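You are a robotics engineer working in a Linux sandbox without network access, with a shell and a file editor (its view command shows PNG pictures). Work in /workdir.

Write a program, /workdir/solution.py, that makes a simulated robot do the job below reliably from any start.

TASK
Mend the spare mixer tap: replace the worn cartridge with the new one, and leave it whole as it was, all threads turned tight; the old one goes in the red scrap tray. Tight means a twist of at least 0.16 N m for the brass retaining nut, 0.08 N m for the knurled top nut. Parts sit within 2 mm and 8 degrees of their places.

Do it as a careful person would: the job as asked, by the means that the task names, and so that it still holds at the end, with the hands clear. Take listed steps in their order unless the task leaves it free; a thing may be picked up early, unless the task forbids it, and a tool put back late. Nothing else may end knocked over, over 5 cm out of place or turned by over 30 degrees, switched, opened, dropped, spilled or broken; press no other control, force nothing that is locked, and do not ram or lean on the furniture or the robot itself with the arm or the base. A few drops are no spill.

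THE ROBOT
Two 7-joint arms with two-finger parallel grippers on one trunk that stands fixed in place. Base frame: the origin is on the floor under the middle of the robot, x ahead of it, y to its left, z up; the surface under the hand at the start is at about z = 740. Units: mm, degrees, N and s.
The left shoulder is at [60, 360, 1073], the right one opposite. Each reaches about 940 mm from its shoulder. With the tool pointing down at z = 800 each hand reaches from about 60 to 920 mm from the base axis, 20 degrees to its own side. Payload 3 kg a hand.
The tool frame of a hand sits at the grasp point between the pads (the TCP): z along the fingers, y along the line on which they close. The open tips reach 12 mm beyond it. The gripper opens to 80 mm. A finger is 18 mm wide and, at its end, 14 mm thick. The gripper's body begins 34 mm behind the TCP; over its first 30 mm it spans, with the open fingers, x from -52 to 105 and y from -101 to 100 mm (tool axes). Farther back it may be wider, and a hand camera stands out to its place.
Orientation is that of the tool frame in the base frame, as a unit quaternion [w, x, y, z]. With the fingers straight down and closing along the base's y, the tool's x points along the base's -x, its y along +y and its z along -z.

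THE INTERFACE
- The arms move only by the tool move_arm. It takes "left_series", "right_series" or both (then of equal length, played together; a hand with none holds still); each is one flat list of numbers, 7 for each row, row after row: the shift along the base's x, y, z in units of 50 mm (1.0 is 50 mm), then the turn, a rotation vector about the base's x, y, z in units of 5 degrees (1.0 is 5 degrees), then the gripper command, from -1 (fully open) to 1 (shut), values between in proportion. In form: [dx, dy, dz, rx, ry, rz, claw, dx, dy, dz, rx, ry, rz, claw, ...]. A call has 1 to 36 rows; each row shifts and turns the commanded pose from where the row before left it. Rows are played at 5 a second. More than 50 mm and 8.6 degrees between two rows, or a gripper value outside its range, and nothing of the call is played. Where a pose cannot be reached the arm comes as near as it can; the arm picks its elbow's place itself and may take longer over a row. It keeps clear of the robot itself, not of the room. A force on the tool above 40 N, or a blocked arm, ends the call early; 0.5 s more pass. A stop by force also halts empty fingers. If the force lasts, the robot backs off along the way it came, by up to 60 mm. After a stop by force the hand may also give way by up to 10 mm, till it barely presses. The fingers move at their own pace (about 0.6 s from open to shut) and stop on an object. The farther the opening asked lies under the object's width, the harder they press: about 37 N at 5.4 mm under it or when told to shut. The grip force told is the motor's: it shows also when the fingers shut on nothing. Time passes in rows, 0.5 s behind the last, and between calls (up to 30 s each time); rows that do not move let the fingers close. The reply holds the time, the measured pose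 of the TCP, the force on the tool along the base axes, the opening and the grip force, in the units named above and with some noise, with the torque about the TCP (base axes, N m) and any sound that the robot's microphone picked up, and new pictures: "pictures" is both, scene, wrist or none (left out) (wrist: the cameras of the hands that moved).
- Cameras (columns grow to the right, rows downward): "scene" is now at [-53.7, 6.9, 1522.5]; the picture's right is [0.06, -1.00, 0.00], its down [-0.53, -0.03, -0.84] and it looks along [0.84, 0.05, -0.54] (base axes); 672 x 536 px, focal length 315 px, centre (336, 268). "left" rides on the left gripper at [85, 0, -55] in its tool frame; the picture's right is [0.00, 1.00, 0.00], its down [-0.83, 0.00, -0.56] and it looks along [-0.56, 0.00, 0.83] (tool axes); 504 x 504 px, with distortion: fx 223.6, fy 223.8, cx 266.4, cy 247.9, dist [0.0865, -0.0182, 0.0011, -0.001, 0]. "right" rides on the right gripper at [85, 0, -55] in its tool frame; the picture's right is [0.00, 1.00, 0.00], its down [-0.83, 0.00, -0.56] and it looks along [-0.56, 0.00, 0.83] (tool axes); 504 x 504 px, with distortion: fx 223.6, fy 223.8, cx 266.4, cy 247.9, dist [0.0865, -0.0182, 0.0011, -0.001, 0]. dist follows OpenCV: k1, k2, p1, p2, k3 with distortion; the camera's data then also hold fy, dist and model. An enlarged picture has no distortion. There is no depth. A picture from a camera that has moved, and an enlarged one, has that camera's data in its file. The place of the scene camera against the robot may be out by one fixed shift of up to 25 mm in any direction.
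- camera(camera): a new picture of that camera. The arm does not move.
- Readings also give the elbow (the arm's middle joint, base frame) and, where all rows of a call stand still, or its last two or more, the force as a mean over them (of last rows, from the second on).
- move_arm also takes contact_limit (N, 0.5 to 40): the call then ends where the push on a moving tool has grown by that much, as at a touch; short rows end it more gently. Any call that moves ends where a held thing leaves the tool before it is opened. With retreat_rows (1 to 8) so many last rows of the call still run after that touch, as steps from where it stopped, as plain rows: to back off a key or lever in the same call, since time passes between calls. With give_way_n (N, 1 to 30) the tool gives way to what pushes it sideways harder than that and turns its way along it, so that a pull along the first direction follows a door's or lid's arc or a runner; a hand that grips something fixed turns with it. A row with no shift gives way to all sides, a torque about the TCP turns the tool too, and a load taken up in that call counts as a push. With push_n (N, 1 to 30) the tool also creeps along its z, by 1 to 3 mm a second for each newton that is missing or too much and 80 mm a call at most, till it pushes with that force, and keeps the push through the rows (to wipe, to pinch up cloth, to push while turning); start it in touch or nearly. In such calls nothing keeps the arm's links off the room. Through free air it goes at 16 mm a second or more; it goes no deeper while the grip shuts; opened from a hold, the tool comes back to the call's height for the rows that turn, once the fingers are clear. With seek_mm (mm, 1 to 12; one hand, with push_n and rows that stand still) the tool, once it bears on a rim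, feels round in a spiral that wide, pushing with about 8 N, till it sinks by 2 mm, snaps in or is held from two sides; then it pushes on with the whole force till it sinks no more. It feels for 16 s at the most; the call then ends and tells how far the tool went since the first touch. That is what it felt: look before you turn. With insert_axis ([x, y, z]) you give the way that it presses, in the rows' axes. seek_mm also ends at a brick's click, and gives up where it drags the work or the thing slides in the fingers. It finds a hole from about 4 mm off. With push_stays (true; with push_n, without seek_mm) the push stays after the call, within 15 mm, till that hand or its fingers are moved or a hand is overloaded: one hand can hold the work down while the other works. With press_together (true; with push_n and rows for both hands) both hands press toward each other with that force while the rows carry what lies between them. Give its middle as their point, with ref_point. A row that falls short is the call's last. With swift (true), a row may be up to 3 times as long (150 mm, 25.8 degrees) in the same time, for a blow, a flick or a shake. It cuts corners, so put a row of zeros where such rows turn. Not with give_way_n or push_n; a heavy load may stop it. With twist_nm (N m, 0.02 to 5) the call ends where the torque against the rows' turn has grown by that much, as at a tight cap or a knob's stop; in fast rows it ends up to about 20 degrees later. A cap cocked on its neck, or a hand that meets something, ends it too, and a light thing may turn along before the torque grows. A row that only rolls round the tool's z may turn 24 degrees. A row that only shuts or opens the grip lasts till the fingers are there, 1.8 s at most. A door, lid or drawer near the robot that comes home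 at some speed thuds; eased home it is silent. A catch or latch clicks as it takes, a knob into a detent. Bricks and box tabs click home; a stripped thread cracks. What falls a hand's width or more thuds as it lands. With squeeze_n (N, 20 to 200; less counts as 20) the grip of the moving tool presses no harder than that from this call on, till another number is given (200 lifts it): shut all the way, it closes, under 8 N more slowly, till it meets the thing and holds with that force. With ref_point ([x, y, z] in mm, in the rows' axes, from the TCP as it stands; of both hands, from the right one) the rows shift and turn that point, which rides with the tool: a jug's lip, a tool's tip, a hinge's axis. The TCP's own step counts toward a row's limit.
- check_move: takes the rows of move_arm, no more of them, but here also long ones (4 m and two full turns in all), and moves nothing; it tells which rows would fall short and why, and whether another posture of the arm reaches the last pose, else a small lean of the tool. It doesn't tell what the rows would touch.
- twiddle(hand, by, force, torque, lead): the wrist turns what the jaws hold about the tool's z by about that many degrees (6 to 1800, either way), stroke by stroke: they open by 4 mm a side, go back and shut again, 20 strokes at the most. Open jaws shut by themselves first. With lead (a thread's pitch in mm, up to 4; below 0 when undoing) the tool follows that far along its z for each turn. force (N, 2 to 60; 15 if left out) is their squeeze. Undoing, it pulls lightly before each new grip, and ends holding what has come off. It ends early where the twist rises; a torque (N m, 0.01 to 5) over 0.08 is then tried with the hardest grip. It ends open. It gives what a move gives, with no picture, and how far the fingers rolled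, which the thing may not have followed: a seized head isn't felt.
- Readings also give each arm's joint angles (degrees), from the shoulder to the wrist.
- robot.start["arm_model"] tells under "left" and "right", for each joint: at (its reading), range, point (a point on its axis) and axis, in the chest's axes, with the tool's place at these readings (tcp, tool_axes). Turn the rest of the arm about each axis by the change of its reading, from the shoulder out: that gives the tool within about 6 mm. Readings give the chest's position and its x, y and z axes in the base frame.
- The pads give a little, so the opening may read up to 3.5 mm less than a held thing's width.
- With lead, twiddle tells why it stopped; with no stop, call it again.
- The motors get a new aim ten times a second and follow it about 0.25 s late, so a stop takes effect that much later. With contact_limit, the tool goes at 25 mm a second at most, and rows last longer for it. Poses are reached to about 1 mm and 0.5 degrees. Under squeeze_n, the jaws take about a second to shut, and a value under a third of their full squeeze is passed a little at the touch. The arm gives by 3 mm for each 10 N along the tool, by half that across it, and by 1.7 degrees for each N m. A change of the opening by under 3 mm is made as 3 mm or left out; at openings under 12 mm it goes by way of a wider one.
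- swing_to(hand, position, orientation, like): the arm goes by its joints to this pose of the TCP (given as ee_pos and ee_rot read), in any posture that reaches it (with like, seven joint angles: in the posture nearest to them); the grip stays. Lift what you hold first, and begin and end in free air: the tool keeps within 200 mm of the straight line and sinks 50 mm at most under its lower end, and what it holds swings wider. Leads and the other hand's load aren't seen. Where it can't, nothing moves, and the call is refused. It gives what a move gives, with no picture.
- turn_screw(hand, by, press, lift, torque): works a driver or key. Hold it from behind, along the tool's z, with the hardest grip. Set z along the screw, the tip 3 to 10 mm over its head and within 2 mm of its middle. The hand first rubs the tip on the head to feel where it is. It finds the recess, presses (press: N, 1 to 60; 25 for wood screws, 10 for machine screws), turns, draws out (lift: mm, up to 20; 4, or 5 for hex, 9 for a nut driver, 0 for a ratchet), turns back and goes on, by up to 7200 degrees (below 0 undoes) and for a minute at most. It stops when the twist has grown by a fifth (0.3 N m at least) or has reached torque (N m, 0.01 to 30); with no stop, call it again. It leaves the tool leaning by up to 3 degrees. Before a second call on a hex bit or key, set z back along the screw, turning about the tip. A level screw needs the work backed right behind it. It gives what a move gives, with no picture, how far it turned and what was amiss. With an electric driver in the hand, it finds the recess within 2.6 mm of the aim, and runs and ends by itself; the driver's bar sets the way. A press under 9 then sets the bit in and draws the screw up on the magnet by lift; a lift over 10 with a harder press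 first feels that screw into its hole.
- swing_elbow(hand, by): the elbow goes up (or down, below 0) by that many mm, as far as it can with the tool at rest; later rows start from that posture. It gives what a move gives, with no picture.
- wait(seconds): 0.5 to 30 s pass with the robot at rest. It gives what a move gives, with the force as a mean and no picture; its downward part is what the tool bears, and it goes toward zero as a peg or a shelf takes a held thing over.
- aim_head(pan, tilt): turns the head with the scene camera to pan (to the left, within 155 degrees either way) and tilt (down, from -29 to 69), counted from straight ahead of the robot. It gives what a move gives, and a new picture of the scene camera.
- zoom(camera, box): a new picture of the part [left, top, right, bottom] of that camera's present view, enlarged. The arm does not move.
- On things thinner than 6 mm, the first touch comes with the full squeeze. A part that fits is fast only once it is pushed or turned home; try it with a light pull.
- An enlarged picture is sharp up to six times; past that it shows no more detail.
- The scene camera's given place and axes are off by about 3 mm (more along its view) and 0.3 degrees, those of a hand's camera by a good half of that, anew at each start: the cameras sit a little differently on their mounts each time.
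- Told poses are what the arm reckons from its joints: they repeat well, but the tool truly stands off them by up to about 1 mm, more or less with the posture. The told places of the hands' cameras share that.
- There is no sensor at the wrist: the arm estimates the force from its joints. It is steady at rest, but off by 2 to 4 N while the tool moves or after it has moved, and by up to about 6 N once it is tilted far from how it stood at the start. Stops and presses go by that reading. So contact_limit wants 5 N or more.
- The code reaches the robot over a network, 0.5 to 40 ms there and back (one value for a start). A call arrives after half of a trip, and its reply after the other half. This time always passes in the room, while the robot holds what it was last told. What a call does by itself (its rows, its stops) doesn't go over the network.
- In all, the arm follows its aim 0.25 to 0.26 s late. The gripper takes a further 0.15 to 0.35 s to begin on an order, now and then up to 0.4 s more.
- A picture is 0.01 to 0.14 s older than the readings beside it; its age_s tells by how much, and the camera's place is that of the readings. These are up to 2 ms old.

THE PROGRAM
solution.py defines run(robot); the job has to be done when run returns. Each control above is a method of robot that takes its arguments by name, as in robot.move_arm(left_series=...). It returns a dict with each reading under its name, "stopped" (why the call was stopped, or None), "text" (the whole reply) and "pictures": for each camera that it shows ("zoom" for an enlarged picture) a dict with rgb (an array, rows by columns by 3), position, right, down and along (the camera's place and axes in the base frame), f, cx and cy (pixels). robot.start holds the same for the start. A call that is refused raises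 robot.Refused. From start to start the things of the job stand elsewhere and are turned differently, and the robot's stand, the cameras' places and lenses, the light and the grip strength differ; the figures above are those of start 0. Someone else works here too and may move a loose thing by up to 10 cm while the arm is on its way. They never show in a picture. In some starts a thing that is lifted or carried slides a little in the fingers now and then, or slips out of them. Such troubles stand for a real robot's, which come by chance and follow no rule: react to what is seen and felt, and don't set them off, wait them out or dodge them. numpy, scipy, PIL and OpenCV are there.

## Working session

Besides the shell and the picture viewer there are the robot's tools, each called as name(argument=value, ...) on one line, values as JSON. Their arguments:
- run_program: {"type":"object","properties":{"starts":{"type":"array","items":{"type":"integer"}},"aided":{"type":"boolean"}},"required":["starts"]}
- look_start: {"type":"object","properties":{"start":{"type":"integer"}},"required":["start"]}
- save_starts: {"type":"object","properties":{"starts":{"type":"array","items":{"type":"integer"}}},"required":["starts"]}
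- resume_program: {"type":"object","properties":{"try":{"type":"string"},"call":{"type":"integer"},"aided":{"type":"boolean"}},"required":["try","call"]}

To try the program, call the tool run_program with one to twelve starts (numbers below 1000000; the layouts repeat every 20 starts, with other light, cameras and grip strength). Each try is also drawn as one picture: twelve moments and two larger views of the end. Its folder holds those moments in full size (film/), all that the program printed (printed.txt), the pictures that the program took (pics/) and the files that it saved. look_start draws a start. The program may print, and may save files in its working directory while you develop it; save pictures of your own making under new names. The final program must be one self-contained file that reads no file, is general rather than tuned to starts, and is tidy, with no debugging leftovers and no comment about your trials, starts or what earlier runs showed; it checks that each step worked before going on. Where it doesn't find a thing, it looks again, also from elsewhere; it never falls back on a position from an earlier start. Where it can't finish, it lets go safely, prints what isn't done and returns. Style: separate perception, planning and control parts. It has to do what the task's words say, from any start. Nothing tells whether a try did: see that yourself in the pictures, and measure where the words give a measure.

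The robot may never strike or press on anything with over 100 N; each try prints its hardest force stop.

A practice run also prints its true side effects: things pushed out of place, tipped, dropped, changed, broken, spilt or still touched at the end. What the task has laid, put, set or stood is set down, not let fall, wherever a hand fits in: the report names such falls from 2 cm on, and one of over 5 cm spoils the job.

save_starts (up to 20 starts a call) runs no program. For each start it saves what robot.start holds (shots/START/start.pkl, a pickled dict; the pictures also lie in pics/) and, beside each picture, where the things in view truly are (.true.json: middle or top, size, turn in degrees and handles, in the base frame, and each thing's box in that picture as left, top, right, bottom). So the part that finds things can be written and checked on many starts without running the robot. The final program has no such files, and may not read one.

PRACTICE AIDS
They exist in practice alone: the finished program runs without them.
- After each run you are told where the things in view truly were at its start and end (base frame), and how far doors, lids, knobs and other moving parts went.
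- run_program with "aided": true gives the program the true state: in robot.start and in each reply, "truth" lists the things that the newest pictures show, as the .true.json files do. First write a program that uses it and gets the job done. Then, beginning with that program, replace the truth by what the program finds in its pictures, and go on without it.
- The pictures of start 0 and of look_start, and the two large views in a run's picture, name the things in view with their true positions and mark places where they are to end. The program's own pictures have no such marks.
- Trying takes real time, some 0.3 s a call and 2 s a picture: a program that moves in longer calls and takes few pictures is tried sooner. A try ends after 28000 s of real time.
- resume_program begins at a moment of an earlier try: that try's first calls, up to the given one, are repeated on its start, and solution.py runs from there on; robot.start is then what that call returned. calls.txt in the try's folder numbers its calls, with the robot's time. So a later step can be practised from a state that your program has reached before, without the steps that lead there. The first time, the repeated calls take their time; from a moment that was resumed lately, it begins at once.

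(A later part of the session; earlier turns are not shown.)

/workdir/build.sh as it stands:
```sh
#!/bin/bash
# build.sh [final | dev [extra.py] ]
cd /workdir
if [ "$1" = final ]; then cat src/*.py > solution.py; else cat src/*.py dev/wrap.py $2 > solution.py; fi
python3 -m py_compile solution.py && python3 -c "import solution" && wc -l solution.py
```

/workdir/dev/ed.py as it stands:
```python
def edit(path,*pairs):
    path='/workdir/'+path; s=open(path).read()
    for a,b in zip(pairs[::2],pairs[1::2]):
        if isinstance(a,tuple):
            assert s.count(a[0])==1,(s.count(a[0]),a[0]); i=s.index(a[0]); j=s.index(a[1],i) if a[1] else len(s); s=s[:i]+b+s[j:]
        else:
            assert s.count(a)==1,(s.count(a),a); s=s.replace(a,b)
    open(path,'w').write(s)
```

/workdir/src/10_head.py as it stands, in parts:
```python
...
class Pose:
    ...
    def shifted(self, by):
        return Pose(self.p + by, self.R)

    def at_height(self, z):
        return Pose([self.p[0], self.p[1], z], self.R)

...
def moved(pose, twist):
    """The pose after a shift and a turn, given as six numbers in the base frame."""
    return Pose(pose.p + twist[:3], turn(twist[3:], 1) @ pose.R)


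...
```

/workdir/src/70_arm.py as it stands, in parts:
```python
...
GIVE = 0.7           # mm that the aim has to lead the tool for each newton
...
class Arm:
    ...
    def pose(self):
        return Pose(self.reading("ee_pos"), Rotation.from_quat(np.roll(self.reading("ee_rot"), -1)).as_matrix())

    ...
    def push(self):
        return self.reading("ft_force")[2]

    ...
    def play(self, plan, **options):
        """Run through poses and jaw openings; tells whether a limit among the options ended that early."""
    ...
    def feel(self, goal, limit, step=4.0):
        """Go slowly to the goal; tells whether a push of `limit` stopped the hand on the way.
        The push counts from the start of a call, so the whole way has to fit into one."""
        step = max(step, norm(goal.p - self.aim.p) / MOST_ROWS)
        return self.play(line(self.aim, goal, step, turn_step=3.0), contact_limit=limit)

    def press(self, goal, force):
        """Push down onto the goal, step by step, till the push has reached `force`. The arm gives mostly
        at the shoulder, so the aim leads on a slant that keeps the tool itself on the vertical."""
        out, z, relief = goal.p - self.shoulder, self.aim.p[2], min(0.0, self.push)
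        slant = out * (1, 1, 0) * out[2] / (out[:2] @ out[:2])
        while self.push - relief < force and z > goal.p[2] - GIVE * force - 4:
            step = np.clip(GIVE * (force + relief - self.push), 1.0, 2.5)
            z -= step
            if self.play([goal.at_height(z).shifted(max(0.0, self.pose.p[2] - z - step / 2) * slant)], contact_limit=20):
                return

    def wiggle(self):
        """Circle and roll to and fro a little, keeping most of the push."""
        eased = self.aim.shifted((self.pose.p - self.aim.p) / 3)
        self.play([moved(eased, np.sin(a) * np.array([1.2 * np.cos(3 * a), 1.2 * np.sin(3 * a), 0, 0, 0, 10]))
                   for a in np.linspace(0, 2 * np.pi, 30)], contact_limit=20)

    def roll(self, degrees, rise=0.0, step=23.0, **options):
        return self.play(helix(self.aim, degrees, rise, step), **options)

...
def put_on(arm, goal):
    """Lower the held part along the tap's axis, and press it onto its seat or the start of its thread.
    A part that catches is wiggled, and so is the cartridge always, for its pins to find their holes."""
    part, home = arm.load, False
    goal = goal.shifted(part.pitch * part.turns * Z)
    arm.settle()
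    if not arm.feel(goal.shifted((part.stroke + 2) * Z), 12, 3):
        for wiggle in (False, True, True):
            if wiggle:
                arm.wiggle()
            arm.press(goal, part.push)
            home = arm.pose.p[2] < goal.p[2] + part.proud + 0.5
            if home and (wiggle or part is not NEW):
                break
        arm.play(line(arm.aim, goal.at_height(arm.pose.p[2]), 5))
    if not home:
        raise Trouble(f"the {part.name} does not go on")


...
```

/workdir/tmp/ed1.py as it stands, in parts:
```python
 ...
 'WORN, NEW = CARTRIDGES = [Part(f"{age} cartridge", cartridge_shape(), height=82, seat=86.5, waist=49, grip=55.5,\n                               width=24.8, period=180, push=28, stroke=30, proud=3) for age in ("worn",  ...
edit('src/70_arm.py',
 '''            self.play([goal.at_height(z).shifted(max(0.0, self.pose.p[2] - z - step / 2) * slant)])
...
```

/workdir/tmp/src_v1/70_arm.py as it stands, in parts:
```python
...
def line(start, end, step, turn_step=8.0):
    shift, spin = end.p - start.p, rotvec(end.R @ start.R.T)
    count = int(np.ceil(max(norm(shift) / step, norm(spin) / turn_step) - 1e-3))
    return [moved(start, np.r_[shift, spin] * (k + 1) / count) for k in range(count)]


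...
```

```bash
cd /workdir && cat > tmp/ed5.py <<'EOF'
import sys; sys.path.insert(0,'dev')
from ed import edit
edit('src/70_arm.py',
 ('    def press(self, goal, force):','    def roll(self'),
'''    def press(self, goal, force):
        """Push down, step by step, till the tool rests on the goal or the push has reached `force`. The arm gives
        mostly at the shoulder, so the aim leads on a slant that keeps the tool itself on the vertical."""
        out, z, relief, resting = goal.p - self.shoulder, self.aim.p[2], min(0.0, self.push), 0
        slant = out * (1, 1, 0) * out[2] / (out[:2] @ out[:2])
        while resting < 2 and self.push - relief < force and z > goal.p[2] - GIVE * force - 4:
            step, height = np.clip(GIVE * (force + relief - self.push), 1.0, 2.5), self.pose.p[2]
            z -= step
            if self.feel(goal.at_height(z).shifted(max(0.0, height - z - step / 2) * slant), 20):
                return
            resting += height - 0.3 < self.pose.p[2] < goal.p[2] + 0.5

    def wiggle(self):
        """Circle and roll to and fro a little, keeping most of the push."""
        eased = self.aim.shifted((self.pose.p - self.aim.p) / 3)
        self.play([moved(eased, np.sin(a) * np.array([0.8 * np.cos(3 * a), 0.8 * np.sin(3 * a), 0, 0, 0, 8]))
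                   for a in np.linspace(0, 2 * np.pi, 30)], contact_limit=20)

''',
 'home = arm.pose.p[2] < goal.p[2] + part.proud + 0.5','home = arm.pose.p[2] < goal.p[2] + min(part.proud + 0.5, 2.5)',
 'arm.play(line(arm.aim, goal.at_height(arm.pose.p[2]), 5))','arm.feel(goal.at_height(arm.pose.p[2]), 40)')
EOF
python3 tmp/ed5.py; ./build.sh dev; grep -h '= put' runs/049*/log.txt | awk '{printf "%s%s", $NF, (NR%5?" ":"\n")}' | head -5; for s in 0 6 25; do grep -v '^  [0-9]\|^    #' runs/049_start$s/log.txt | grep 'seat' | cut -c1-110; done;  grep -v '^  [0-9]\|^    #' runs/049_start6/log.txt | grep -A12 'install dome' | cut -c1-130 | head -24
```

```text
1932 solution.py
-0.28] 4.36] -0.37] ] 2.51]
] 4.35] -0.22] 0.81] 2.97]
0.07] 4.64] -0.11] 0.54] ]
-0.22] 4.07] -1.03] -0.56] 1.91]
-0.98] 4.52] -0.39] ] 2.49]
   = seat top nut [  0.51  -0.09 160.66] yaw 0.1 tilt 0.0 tap [823.99 118.5  739.23] yaw -3.5 tilt 0.0
   = seat lever [  0.73  -0.13 147.83] yaw 0.3 tilt 5.0 tap [824.01 118.46 739.08] yaw -3.6 tilt 0.0
   = seat dome cover [  0.28  -0.07 128.17] yaw -0.1 tilt 0.0 tap [824.32 118.34 738.71] yaw -3.6 tilt 0.0
   = seat brass nut [ -0.19  -0.1  123.29] yaw 0.3 tilt 0.0 tap [824.39 118.18 738.75] yaw -3.6 tilt 0.0
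   = seat worn cartridge [-0.12  0.05 86.51] yaw 0.6 tilt 0.0 tap [824.46 118.24 738.9 ] yaw -3.7 tilt 0.0
   = seat new cartridge [-0.05  0.22 86.38] yaw 3.2 tilt 0.0 tap [824.4  118.53 739.26] yaw -3.7 tilt 0.0
   = seat brass nut [ -0.17  -0.07 123.09] yaw -2.6 tilt 0.0 tap [824.59 118.39 738.94] yaw -3.8 tilt 0.0
   = seat dome cover [  0.16  -0.03 128.09] yaw 0.5 tilt 0.0 tap [824.64 118.29 738.68] yaw -4.1 tilt 0.0
   = seat lever [  0.19  -0.07 148.54] yaw 1.5 tilt 5.1 tap [824.48 118.33 738.53] yaw -4.3 tilt 0.0
   = seat top nut [  0.    -0.29 161.23] yaw -0.2 tilt 0.0 tap [824.54 118.31 738.53] yaw -4.3 tilt 0.0
   = seat top nut [  1.32   0.05 160.33] yaw 0.5 tilt 0.0 tap [751.28  75.55 737.98] yaw -0.4 tilt 0.0
   = seat lever [  0.33   0.1  148.67] yaw -0.2 tilt 4.1 tap [752.39  75.62 735.85] yaw -0.2 tilt 0.0
   = seat dome cover [  0.35  -0.02 128.53] yaw 0.2 tilt 0.0 tap [752.6   75.58 736.42] yaw -0.2 tilt 0.0
   = seat brass nut [ -0.23   0.03 123.29] yaw 0.1 tilt 0.0 tap [752.34  75.64 736.78] yaw -0.3 tilt 0.0
   = seat worn cartridge [-0.16 -0.   86.6 ] yaw 0.3 tilt 0.0 tap [752.3   75.58 736.99] yaw -0.3 tilt 0.0
   = seat new cartridge [ 0.02  0.47 87.66] yaw 3.2 tilt 0.0 tap [752.15  75.74 737.22] yaw -0.3 tilt 0.0
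   = seat brass nut [ -0.     0.03 122.97] yaw -1.5 tilt 0.0 tap [752.31  75.74 737.03] yaw -0.3 tilt 0.0
   = seat dome cover [  0.44  -0.05 127.7 ] yaw 0.5 tilt 0.0 tap [752.28  75.71 736.96] yaw -0.3 tilt 0.0
   = seat lever [  0.85   0.18 148.01] yaw 1.3 tilt 5.0 tap [751.95  75.73 736.73] yaw -0.3 tilt 0.0
   = seat top nut [  1.     0.02 160.69] yaw -0.4 tilt 0.9 tap [752.    75.67 736.83] yaw -0.3 tilt 0.0
   = seat top nut [  0.66   0.05 160.87] yaw 0.3 tilt 0.0 tap [815.23 114.35 744.56] yaw -1.7 tilt 0.0
   = seat lever [  0.65  -0.03 148.09] yaw 0.2 tilt 5.0 tap [815.19 114.32 744.36] yaw -1.6 tilt 0.0
   = seat dome cover [  0.4    0.03 128.3 ] yaw -0.1 tilt 0.0 tap [815.55 114.38 744.37] yaw -1.5 tilt 0.0
   = seat brass nut [ -0.29   0.03 123.32] yaw 0.1 tilt 0.0 tap [815.33 114.42 744.61] yaw -1.6 tilt 0.0
   = seat worn cartridge [-0.2   0.06 86.41] yaw -0.1 tilt 0.0 tap [815.23 114.51 744.65] yaw -1.5 tilt 0.0
   = seat new cartridge [ 0.22  0.05 86.72] yaw 3.4 tilt 0.0 tap [815.65 114.48 744.74] yaw -1.7 tilt 0.0
   = seat brass nut [ -0.15  -0.06 123.19] yaw -0.9 tilt 0.0 tap [815.56 114.4  744.94] yaw -1.7 tilt 0.0
   = seat dome cover [  0.19   0.   128.09] yaw 0.4 tilt 0.0 tap [815.59 114.57 744.63] yaw -1.6 tilt 0.0
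   = seat lever [  0.18   0.32 148.39] yaw 2.0 tilt 5.2 tap [815.39 114.5  744.31] yaw -1.5 tilt 0.0
   = seat top nut [  0.14   0.02 160.94] yaw -0.2 tilt 0.0 tap [815.46 114.51 744.37] yaw -1.5 tilt 0.0
> install dome cover
> pick_up dome cover 
   = grip left [553.78 301.02 750.46] yaw -0.1 tilt 0.0 spin, lean [0. 0.] open 68.0
! measure left dome cover  the dome cover is not where it was
> free_hands 
> hunt dome cover
   = examined [551.77 280.15 752.03] 0.69 [553.95 285.03 736.51] yaw -2.6 tilt 0.0 0
> install dome cover
> pick_up dome cover 
   = grip left [553.95 285.03 750.01] yaw -2.6 tilt 0.0 spin, lean [-0.  0.] open 68.0
   = grip left [554.72 285.37 750.52] yaw -2.5 tilt 0.0 spin, lean [-0.  0.] open 68.0
   = held dome cover [ 0.31  0.08 13.18] [0.23 0.37 0.13]
   = put [ 0.36  0.22 -0.16]
   = seat dome cover [  0.44  -0.05 127.7 ] yaw 0.5 tilt 0.0 tap [752.28  75.71 736.96] yaw -0.3 tilt 0.0
> install lever
> pick_up lever 
   = grip left [552.66 -44.38 751.47] yaw -0.2 tilt 0.0 spin, lean [0. 0.] open 61.5
   = grip left [552.46 -44.47 751.39] yaw 0.6 tilt 0.0 spin, lean [0. 0.] open 61.5
   = held lever [ 0.33 -0.03 13.67] [-0.34  0.12 -0.15]
   = put [-0.04  0.13  0.21]
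```

```bash
cd /workdir && cat build.sh && ./build.sh dev && wc -l src/*.py solution.py && ls runs | tail -20
```

```text
#!/bin/bash
# build.sh [final | dev [extra.py] ]
cd /workdir
if [ "$1" = final ]; then cat src/*.py > solution.py; else cat src/*.py dev/wrap.py $2 > solution.py; fi
python3 -m py_compile solution.py && python3 -c "import solution" && wc -l solution.py
1932 solution.py
   114 src/10_head.py
   135 src/20_shape.py
   139 src/30_parts.py
    98 src/40_view.py
    88 src/50_fit.py
   268 src/55_eye.py
   371 src/60_plan.py
   260 src/70_arm.py
   375 src/80_job.py
  1932 solution.py
  3780 total
042_start48
043_start48
044_start48
045_start48
046_start48
047_start48
048_start48
049_start0
049_start2
049_start20
049_start22
049_start24
049_start25
049_start29
049_start4
049_start47
049_start6
049_start63
049_start8
mock
```

```bash
cd /workdir && cat src/10_head.py src/20_shape.py src/30_parts.py src/40_view.py
```

```text
"""Replace the cartridge of the spare mixer tap.

Perception fits three-dimensional edge models of the parts to the hand cameras' pictures.
Planning picks arms, grips, resting places and paths. Control moves the arms and feels for
contact. The job at the end of the file strings these together and checks every step.
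Lengths are in mm, angles in degrees, forces in N and torques in N m.
"""
import functools
import itertools
from collections import Counter
from contextlib import suppress
from dataclasses import dataclass, field

import cv2
import numpy as np
from scipy.spatial import KDTree
from scipy.spatial.transform import Rotation

X, Y, Z = np.eye(3)


class Trouble(Exception):
    """A step did not work out."""


class OutOfReach(Trouble):
    """An arm fell short of a pose."""


class Lost(Trouble):
    """A part is gone from the place where it should be."""

    def __init__(self, part, place, how):
        super().__init__(f"the {part.name} {how}")
        self.part, self.place = part, place


# ======================================================================== geometry

def turn(axis, degrees):
    return Rotation.from_rotvec(np.asarray(axis, float) * degrees, degrees=True).as_matrix()


def rotvec(matrix):
    return Rotation.from_matrix(matrix).as_rotvec(degrees=True)


def norm(vector):
    return float(np.linalg.norm(vector))


def unit(vectors):
    vectors = np.asarray(vectors, float)
    return vectors / np.maximum(np.linalg.norm(vectors, axis=-1, keepdims=True), 1e-9)


def wrap(angle, period=360.0):
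    return (angle + period / 2) % period - period / 2


def level_distance(a, b):
    return norm((np.asarray(a) - b)[:2])


def angle_between(a, b):
    return float(np.degrees(np.arccos(np.clip(unit(a) @ unit(b), -1, 1))))


class Pose:
    """A place p and an orientation R. Poses compose with @ and map points when called."""

    def __init__(self, p=(0, 0, 0), R=np.eye(3)):
        self.p, self.R = np.array(p, float), np.array(R, float)

    def __call__(self, points):
        return np.asarray(points, float) @ self.R.T + self.p

    def __matmul__(self, other):
        return Pose(self(other.p), self.R @ other.R)

    def inverse(self):
        return Pose(-self.p @ self.R, self.R.T)

    def shifted(self, by):
        return Pose(self.p + by, self.R)

    def at_height(self, z):
        return Pose([self.p[0], self.p[1], z], self.R)

    @property
    def yaw(self):
        return float(np.degrees(np.arctan2(-self.R[0, 1], self.R[1, 1])))

    @property
    def tilt(self):
        return angle_between(self.R[:, 2], Z)


def moved(pose, twist):
    """The pose after a shift and a turn, given as six numbers in the base frame."""
    return Pose(pose.p + twist[:3], turn(twist[3:], 1) @ pose.R)


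def twist_between(start, end):
    return np.r_[end.p - start.p, rotvec(end.R @ start.R.T)]


def upright(p, yaw=0.0):
    return Pose(p, turn(Z, yaw))


def fingers_down(p, yaw=0.0, pitch=0.0):
    """A tool pose; a positive pitch swings the fingers away from the camera's side."""
    return Pose(p, turn(Z, yaw) @ turn(Y, 180 - pitch))


# ======================================================================== perception: shapes

SKIN = 0.12          # solids are thinned by this much, so that they do not hide their own edges


def clip_rays(points, rays, normals, offsets):
    """The stretch of each ray, between 0 and 1, that lies behind all of the planes."""
    rate = rays @ normals.T + 1e-12
    crossing = (np.subtract(offsets, SKIN) - points @ normals.T) / rate
    return np.where(rate < 0, crossing, 0).max(1, initial=0), np.where(rate > 0, crossing, 1).min(1, initial=1)


class Shape:
    """The edges of a thing in its own frame, and the solids that can hide them."""

    def __init__(self, spacing=1.5):
        self.spacing = spacing
        self.points, self.tangents = np.zeros((0, 3)), np.zeros((0, 3))
        self.horizons, self.solids = [], []

    def _add(self, points, tangents):
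        self.points = np.vstack([self.points, points])
        self.tangents = np.vstack([self.tangents, tangents])
        return self

    def _segment(self, a, b):
        a, b = np.array(a, float), np.array(b, float)
        count = max(1, round(norm(b - a) / self.spacing))
        return a + (b - a) * (np.arange(count)[:, None] + 0.5) / count, np.tile(unit(b - a), (count, 1))

    def line(self, *corners):
        for a, b in zip(corners, corners[1:]):
            self._add(*self._segment(a, b))
        return self

    def loop(self, *corners):
        return self.line(*corners, corners[0])

    def rings(self, *radii_and_heights, from_below=False):
        for radius, z in radii_and_heights:
            a = np.linspace(0, 2 * np.pi, max(16, round(2 * np.pi * radius / self.spacing)), endpoint=False)
            ring = np.c_[radius * np.cos(a), radius * np.sin(a), 0 * a + z], np.c_[-np.sin(a), np.cos(a), 0 * a]
            if from_below:
                self.horizons.append(lambda eye, ring=ring: [ring] if eye[2] < 0 else [])
            else:
                self._add(*ring)
        return self

    def lathe(self, *profile, bore=0.0):
        """A solid of revolution, from (radius, height) pairs in rising order."""
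        radii, heights = np.array(profile, float).T

        def cuts(points, rays):
            enter, leave = clip_rays(points, rays, np.array([-Z, Z]), [-heights[0], heights[-1]])
            level = np.maximum((rays[:, :2] ** 2).sum(1), 1e-9)
            nearest = -(points[:, :2] * rays[:, :2]).sum(1) / level
            half = np.sqrt(np.maximum(0, nearest ** 2 + ((radii.max() - SKIN) ** 2 - (points[:, :2] ** 2).sum(1)) / level))
            enter, leave = np.maximum(enter, nearest - half), np.minimum(leave, nearest + half)
            on_the_way = points + rays * np.linspace(enter, leave, 7)[..., None]
            r = np.hypot(on_the_way[..., 0], on_the_way[..., 1])
            inside = (r < np.interp(on_the_way[..., 2], heights, radii) - 0.9 * SKIN) & (r >= (bore and bore + SKIN))
            return (enter < leave) & inside.any(0)
        self.solids.append(cuts)
        return self

    def cylinder(self, radius, low, high, bore=0.0):
        def horizon(eye):
            spread = np.arccos(min(1.0, radius / max(norm(eye[:2]), 1e-6)))
            for a in np.arctan2(eye[1], eye[0]) + np.array([spread, -spread]) if spread else ():
                yield self._segment(*[(radius * np.cos(a), radius * np.sin(a), z) for z in (low, high)])
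        self.horizons.append(horizon)
        return self.lathe((radius, low), (radius, high), bore=bore)

    def shoulder(self, radius, top, rounding, bore=0.0):
        """The rounded upper end of a cylinder."""
        centres = Shape(self.spacing).rings((radius - rounding, top - rounding))
        outward = unit(centres.points * [1, 1, 0])

        def horizon(eye):
            out, up = ((eye - centres.points) * outward).sum(1), eye[2] - centres.points[:, 2]
            for sign in (1, -1):
                slope = np.arctan2(up, out) + sign * np.arccos(np.minimum(1, rounding / np.hypot(out, up)))
                points = centres.points + rounding * (outward * np.cos(slope)[:, None] + np.outer(np.sin(slope), Z))
                on_it = (slope > 0) & (slope < np.pi / 2)
                yield points[on_it], centres.tangents[on_it]
        self.horizons.append(horizon)
        return self.lathe(*[(radius - rounding * (1 - np.cos(a)), top - rounding * (1 - np.sin(a)))
                            for a in np.linspace(0, np.pi / 2, 7)], bore=bore)

    def prism(self, corners, low, high, bore=0.0, edges=True):
        """A convex upright prism; the corners run anticlockwise."""
        corners = np.array(corners, float)
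        outward = np.cross(np.c_[unit(np.roll(corners, -1, 0) - corners), np.zeros(len(corners))], Z)
        normals, offsets = np.vstack([outward, -Z, Z]), np.r_[(outward[:, :2] * corners).sum(1), -low, high]

        def cuts(points, rays):
            enter, leave = clip_rays(points, rays, normals, offsets)
            ends = points + rays * np.array([enter, leave])[..., None]
            return (enter < leave) & (np.hypot(ends[..., 0], ends[..., 1]) >= (bore and bore + SKIN)).any(0)
        self.solids.append(cuts)
        if edges:
            for z in (low, high):
                self.loop(*[(x, y, z) for x, y in corners])
            for x, y in corners:
                self.line((x, y, low), (x, y, high))
        return self

    def box(self, xs, ys, zs, edges=True):
        return self.prism([(xs[0], ys[0]), (xs[1], ys[0]), (xs[1], ys[1]), (xs[0], ys[1])], *zs, edges=edges)

    def join(self, other, pose=Pose(), edges=True):
        back = pose.inverse()
        self.solids += [lambda points, rays, cuts=cuts: cuts(back(points), rays @ pose.R) for cuts in other.solids]
        if edges:
            self._add(pose(other.points), other.tangents @ pose.R.T)
            self.horizons += [lambda eye, horizon=horizon: [(pose(p), t @ pose.R.T) for p, t in horizon(back(eye))]
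                              for horizon in other.horizons]
        return self

    def hides(self, points, eye):
        """Which of the points have one of the solids between them and the eye."""
        hidden = np.zeros(len(points), bool)
        for cuts in self.solids:
            hidden[~hidden] = cuts(points[~hidden], eye - points[~hidden])
        return hidden

    def seen_from(self, eye, stride=1):
        """Points and tangents of the edges and outlines that the thing does not hide itself."""
        pieces = [(self.points, self.tangents)] + [piece for horizon in self.horizons for piece in horizon(eye)]
        points, tangents = (np.vstack(column) for column in zip(*pieces))
        chosen = np.arange(0, len(points), stride)
        chosen = chosen[~self.hides(points[chosen], eye)]
        return points[chosen], tangents[chosen]


def pads_shape(opening):
    """The sharp edges of the grooved finger pads, in the tool's frame."""
    shape, half, back, thickness = Shape(0.5), 8.83, -5.1, 9.43
    for side in (1, -1):
        def at(x, inset, z):
            return x, side * (opening / 2 + inset), z
        shape.line(*[at(x, inset, back) for x, inset in
                     ((half, 8.4), (half, 0), (2.15, 0), (0, 1.5), (-2.15, 0), (-half, 0), (-half, 8.4))])
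        shape.line(at(-half, 0, back), at(-half, 0, 1.7)).line(at(half, thickness, back), at(half, thickness, 7.4))
        shape.line(at(6.83, 0.5, 11.43), at(6.83, 8.4, 11.65))
    return shape


def finger_boxes(opening):
    return [((-9.3, 9.3), sorted(side * (opening / 2 + y) for y in ys), zs) for side in (1, -1)
            for ys, zs in (((0, 14.5), (-5.5, FINGER_TIPS)), ((9, 27), (-17, -5)), ((14, 42), (-34, -17)))]


def gripper_shape(opening):
    shape = Shape()
    for box in (((-52, 10), (-101, 101), (-90, -33)), *finger_boxes(opening)):
        shape.box(*box, edges=False)
    return shape


def cartridge_shape():
    shape = Shape(1.0).cylinder(17.5, 3.5, 36).cylinder(13, 36, 50.2).cylinder(2.45, 68.6, 80.5)
    shape.rings((17.5, 3.5), (17.5, 36), (13, 36), (13, 50.2), (1.5, 82)).box((-4.4, 4.4), (-4.4, 4.4), (51, 68.6))
    for side in (1, -1):
        shape.line((-2.5, side * 10.5, 2.5), (-1.4, side * 10.5, 0), (1.4, side * 10.5, 0), (2.5, side * 10.5, 2.5))
        for x in (0.7, -0.7):
            shape.line((x, side * 13, 36), (x, side * 17.5, 36), (x, side * 17.5, 6))
    return shape


def brass_nut_shape():
    corners = [turn(Z, a)[:2, 0] * 19 / np.cos(np.pi / 6) for a in range(0, 360, 60)]
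    shape = Shape(1.0).prism(corners, 6, 17, bore=13.45).lathe((19.3, 0), (20, 1), (20, 6), bore=13.45)
    return shape.rings((13.45, 17), (13.45, 0.7)).rings((19.3, 0), (14.3, 0), from_below=True)


def dome_shape():
    shape = Shape(1.0).cylinder(24.5, 0, 10.75, bore=23.15).shoulder(24.5, 15.5, 4.75, bore=22.5)
    shape.lathe((22.5, 14.5), (19.7, 15.5), bore=16).lathe((19.7, 15.4), (12.6, 18), bore=12.45)
    return shape.rings((12.45, 18), (24.5, 0)).rings((23.15, 0), (22.5, 12.4), from_below=True)


def lever_shape():
    handle = Shape().box((-84, -19), (-9.5, 9.5), (-6, 0), edges=False)
    for z in (0, -6):
        handle.line((-20, -9.5, z), (-84, -9.5, z), (-84, 9.5, z), (-20, 9.5, z))
    hub = Shape(1.0).cylinder(21, 0.5, 12.4).lathe((21, 12.4), (19.5, 14))
    hub.loop((4.8, 4.8, 0), (-4.8, 4.8, 0), (-4.8, -4.8, 0), (4.8, -4.8, 0))
    return hub.rings((21, 0.5), (21, 12.4), (19.5, 14), (3, 14)).join(handle, Pose(10 * Z, turn(Y, 7.2)))


def top_nut_shape():
    shape = Shape(0.8).cylinder(11.75, 0, 12.2).lathe((11.75, 12.2), (9.57, 14))
    return shape.rings((3.7, 0), (11.75, 0), (11.75, 12.2), (9.57, 14))


def tap_neck_shape():
    shape = Shape(1.0).cylinder(24, 100, 128, bore=20.9).lathe((24, 24), (24, 119), bore=17.8)
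    return shape.rings((24, 128), (20.9, 128))


def tap_stand_shape():
    spout = Shape(2.0).cylinder(12, 26, 108).rings((12, 108))
    shape = Shape(2.0).box(*np.outer(PLATE, (-1, 1)), (0, PLATE_TOP)).cylinder(24, PLATE_TOP, 100)
    return shape.join(spout, SPOUT)


def tray_shape():
    def outline(rounding, z):
        return np.array([[x * 70.4, y * 54, z] + rounding * turn(Z, 90 * quarter + a)[:, 0]
                         for quarter, (x, y) in enumerate(((1, 1), (-1, 1), (-1, -1), (1, -1))) for a in (0, 45, 90)])
    foot = outline(8.2, 0)
    return Shape(3.0).loop(*outline(9.6, 24.1)).loop(*foot).prism(foot[:, :2], 0, 24, edges=False)


@dataclass(eq=False)
class Part:
    """A part of the tap. Its frame lies at its foot, on its axis; when fitted it is turned like the tap's."""
    name: str
    shape: Shape
    height: float
    seat: float             # its foot over the tap's foot, when fitted
    waist: float            # the middle of the band that the fingers hold, over its foot
    grip: float             # the TCP over its foot, in the working grip
    width: float            # the jaws' reading on it
    period: float = 0.0     # the turn after which it looks the same; 0 if it is round
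    flats: float = 5.0      # the turn between two ways of gripping it
    push: float = 8.0       # the force that it is put on with
    stroke: float = 5.0     # how far before its seat, or its thread, it may begin to resist
    proud: float = 1.0      # how far over its seat it may stand till the next part is on
    pitch: float = 0.0
    turns: int = 0

    @property
    def middle(self):
        return self.height / 2 * Z

    @property
    def radius(self):
        return max(self.width, self.height) / 2

    @property
    def centroid(self):
        return self.shape.points.mean(0)

    @property
    def length(self):
        return np.ptp(self.shape.points, axis=0).max()


FULL_OPENING, FINGER_TIPS = 80.0, 12.0
PLATE, PLATE_TOP, TAP_RIM, LEAFLET = (84, 79), 23.5, 128.0, 125.0
SPOUT = Pose(56.4 * Z, turn(Y, 15.8 - 90))
TRAY_FLOOR, TRAY_RIM, HOLDER_FLOOR = 4.0, 25.0, 5.0
WORN, NEW = CARTRIDGES = [Part(f"{age} cartridge", cartridge_shape(), height=82, seat=86.5, waist=49, grip=55.5,
                               width=24.8, period=180, push=28, stroke=30, proud=3) for age in ("worn", "new")]
ON_EDGE, ROCKS_BACK = 11.0, 34.0    # a cartridge's lean when it rests on its edge, and the most that it rights itself from
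BRASS_NUT = Part("brass nut", brass_nut_shape(), height=17, seat=123, waist=11, grip=19.5, width=37.5,
                 period=60, flats=30, pitch=1.5, turns=3)
DOME = Part("dome cover", dome_shape(), height=18, seat=128.5, waist=5.5, grip=13.5, width=48.0, push=27, stroke=8)
LEVER = Part("lever", lever_shape(), height=14, seat=147, waist=6.5, grip=13.8, width=41.5,
             period=360, flats=180, push=14, stroke=7, proud=2.5)
TOP_NUT = Part("top nut", top_nut_shape(), height=14, seat=161, waist=6.5, grip=15.5, width=22.6, pitch=0.8, turns=4)
ASSEMBLED = {part: Pose(part.seat * Z) for part in (WORN, BRASS_NUT, DOME, LEVER, TOP_NUT)}
TRAY_SHAPE = tray_shape()


def tap_shape(fitted, with_stand):
    shape = tap_neck_shape().join(tap_stand_shape(), edges=with_stand)
    for part in fitted:
        shape.join(part.shape, fitted[part])
    return shape


# ======================================================================== perception: pictures

def sample(image, uv):
    """Bilinear values of an image at an array of (column, row) places; zero outside it."""
    flat = uv.reshape(-1, 2).astype(np.float32)
    count = len(flat)
    grid = np.vstack([flat, np.zeros((-count % 1024, 2), np.float32)]).reshape(-1, 1024, 2)
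    values = cv2.remap(image, grid, None, cv2.INTER_LINEAR)
    return values.reshape(-1, *image.shape[2:])[:count].reshape(uv.shape[:-1] + image.shape[2:])


class View:
    """An enlarged picture with its camera's pose and what of the robot stands before it."""

    def __init__(self, picture, camera, blocker):
        self.f, self.centre = picture["f"], np.array([picture["cx"], picture["cy"]]) - 0.5
        self.rgb, self.camera, self.blocker = np.asarray(picture["rgb"], np.uint8), camera, blocker
        self.middle = np.array(self.rgb.shape[1::-1]) / 2
        self._tensor, self._fields = None, {}

    def project(self, points):
        local = (points - self.camera.p) @ self.camera.R
        return self.f * local[..., :2] / np.maximum(local[..., 2:], 1e-3) + self.centre

    def on_level(self, uv, z):
        """Where the sight line through a pixel meets the level z."""
        ray = self.camera.R @ np.r_[(np.asarray(uv) - self.centre) / self.f, 1]
        return self.camera.p + ray * (z - self.camera.p[2]) / ray[2]

    def shows(self, points):
        uv = self.project(points)
        return ((uv > 3) & (uv < 2 * self.middle - 4)).all(-1)

    def pixels_per_mm(self, point):
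        return self.f / max((point - self.camera.p) @ self.camera.R[:, 2], 20.0)

    def normals(self, points, tangents):
        along = unit(self.project(points + 0.2 * tangents) - self.project(points))
        return np.c_[-along[:, 1], along[:, 0]]

    @property
    def tensor(self):
        """Colour contrast per pixel: its strength, and the cosine and sine of twice its direction."""
        if self._tensor is None:
            image = cv2.GaussianBlur(np.log(self.rgb.astype(np.float32) + 40), (0, 0), 1.1)
            gx, gy = (cv2.Scharr(image, cv2.CV_32F, *order) / 32 for order in ((1, 0), (0, 1)))
            cos, sin = (gx * gx - gy * gy).mean(2), (2 * gx * gy).mean(2)
            power = np.hypot(cos, sin) + 1e-12
            self._tensor = np.dstack([np.sqrt(power), cos / power, sin / power]).astype(np.float32)
            self._tensor[..., 0] /= max(0.012, 5 * float(np.percentile(self._tensor[..., 0], 40)))
        return self._tensor

    def erase(self, shape, pose):
        """Disregard the edges that a known thing accounts for."""
        points, tangents = self.outline(shape, pose)
        for ends in zip(*(self.project(pose(points + side * tangents)).round().astype(int).tolist() for side in (1.5, -1.5))):
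            cv2.line(self.tensor, *ends, (0, 0, 0), 6)

    def field(self, blur):
        """Thinned edges, smeared over `blur` pixels, as vectors of twice their direction."""
        if blur not in self._fields:
            strength = np.ascontiguousarray(self.tensor[..., 0])
            angle = np.arctan2(self.tensor[..., 2], self.tensor[..., 1]) / 2
            step = np.dstack([np.cos(angle), np.sin(angle)])
            uv = np.dstack(np.meshgrid(np.arange(strength.shape[1]), np.arange(strength.shape[0])))
            ridge = (strength >= sample(strength, uv + step)) & (strength > sample(strength, uv - step))
            edges = self.tensor[..., 1:] * (ridge * edge_weight(strength))[..., None]
            smear = cv2.GaussianBlur(edges, (0, 0), blur) * blur * 2.5
            self._fields[blur] = (smear / np.maximum(1, np.linalg.norm(smear, axis=2))[..., None]).astype(np.float32)
        return self._fields[blur]

    def outline(self, shape, pose, stride=1):
        """The edges of a shape at this pose that the picture should show."""
        points, tangents = shape.seen_from(pose.inverse()(self.camera.p), stride)
        shown = self.shows(pose(points)) & ~self.blocker.hides(pose(points), self.camera.p)
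        return points[shown], tangents[shown]

    def nearest_edges(self, uv, normals, window):
        """Distance along each normal to the nearest like-directed edge, and how clear that is."""
        offsets = np.arange(-window - 1, window + 1.01, 1.0)
        found = sample(self.tensor, uv[:, None] + normals[:, None] * offsets[:, None])
        before, here, after = found[:, :-2, 0], found[:, 1:-1, 0], found[:, 2:, 0]
        aligned = (found[:, 1:-1, 1:] * doubled(normals)[:, None]).sum(-1) > 0.75
        weight = ((here >= before) & (here > after) & aligned) * edge_weight(here)
        place = offsets[1:-1] + np.clip(0.5 * (after - before) / np.maximum(2 * here - before - after, 1e-6), -1, 1)
        best = (weight * np.exp(-(place / window) ** 2)).argmax(1)
        rows = np.arange(len(uv))
        return place[rows, best], weight[rows, best]


def edge_weight(strength):
    return np.clip((strength - 0.35) / 0.65, 0, 1)


def doubled(normals):
    return np.c_[normals[:, 0] ** 2 - normals[:, 1] ** 2, 2 * normals[:, 0] * normals[:, 1]]
```

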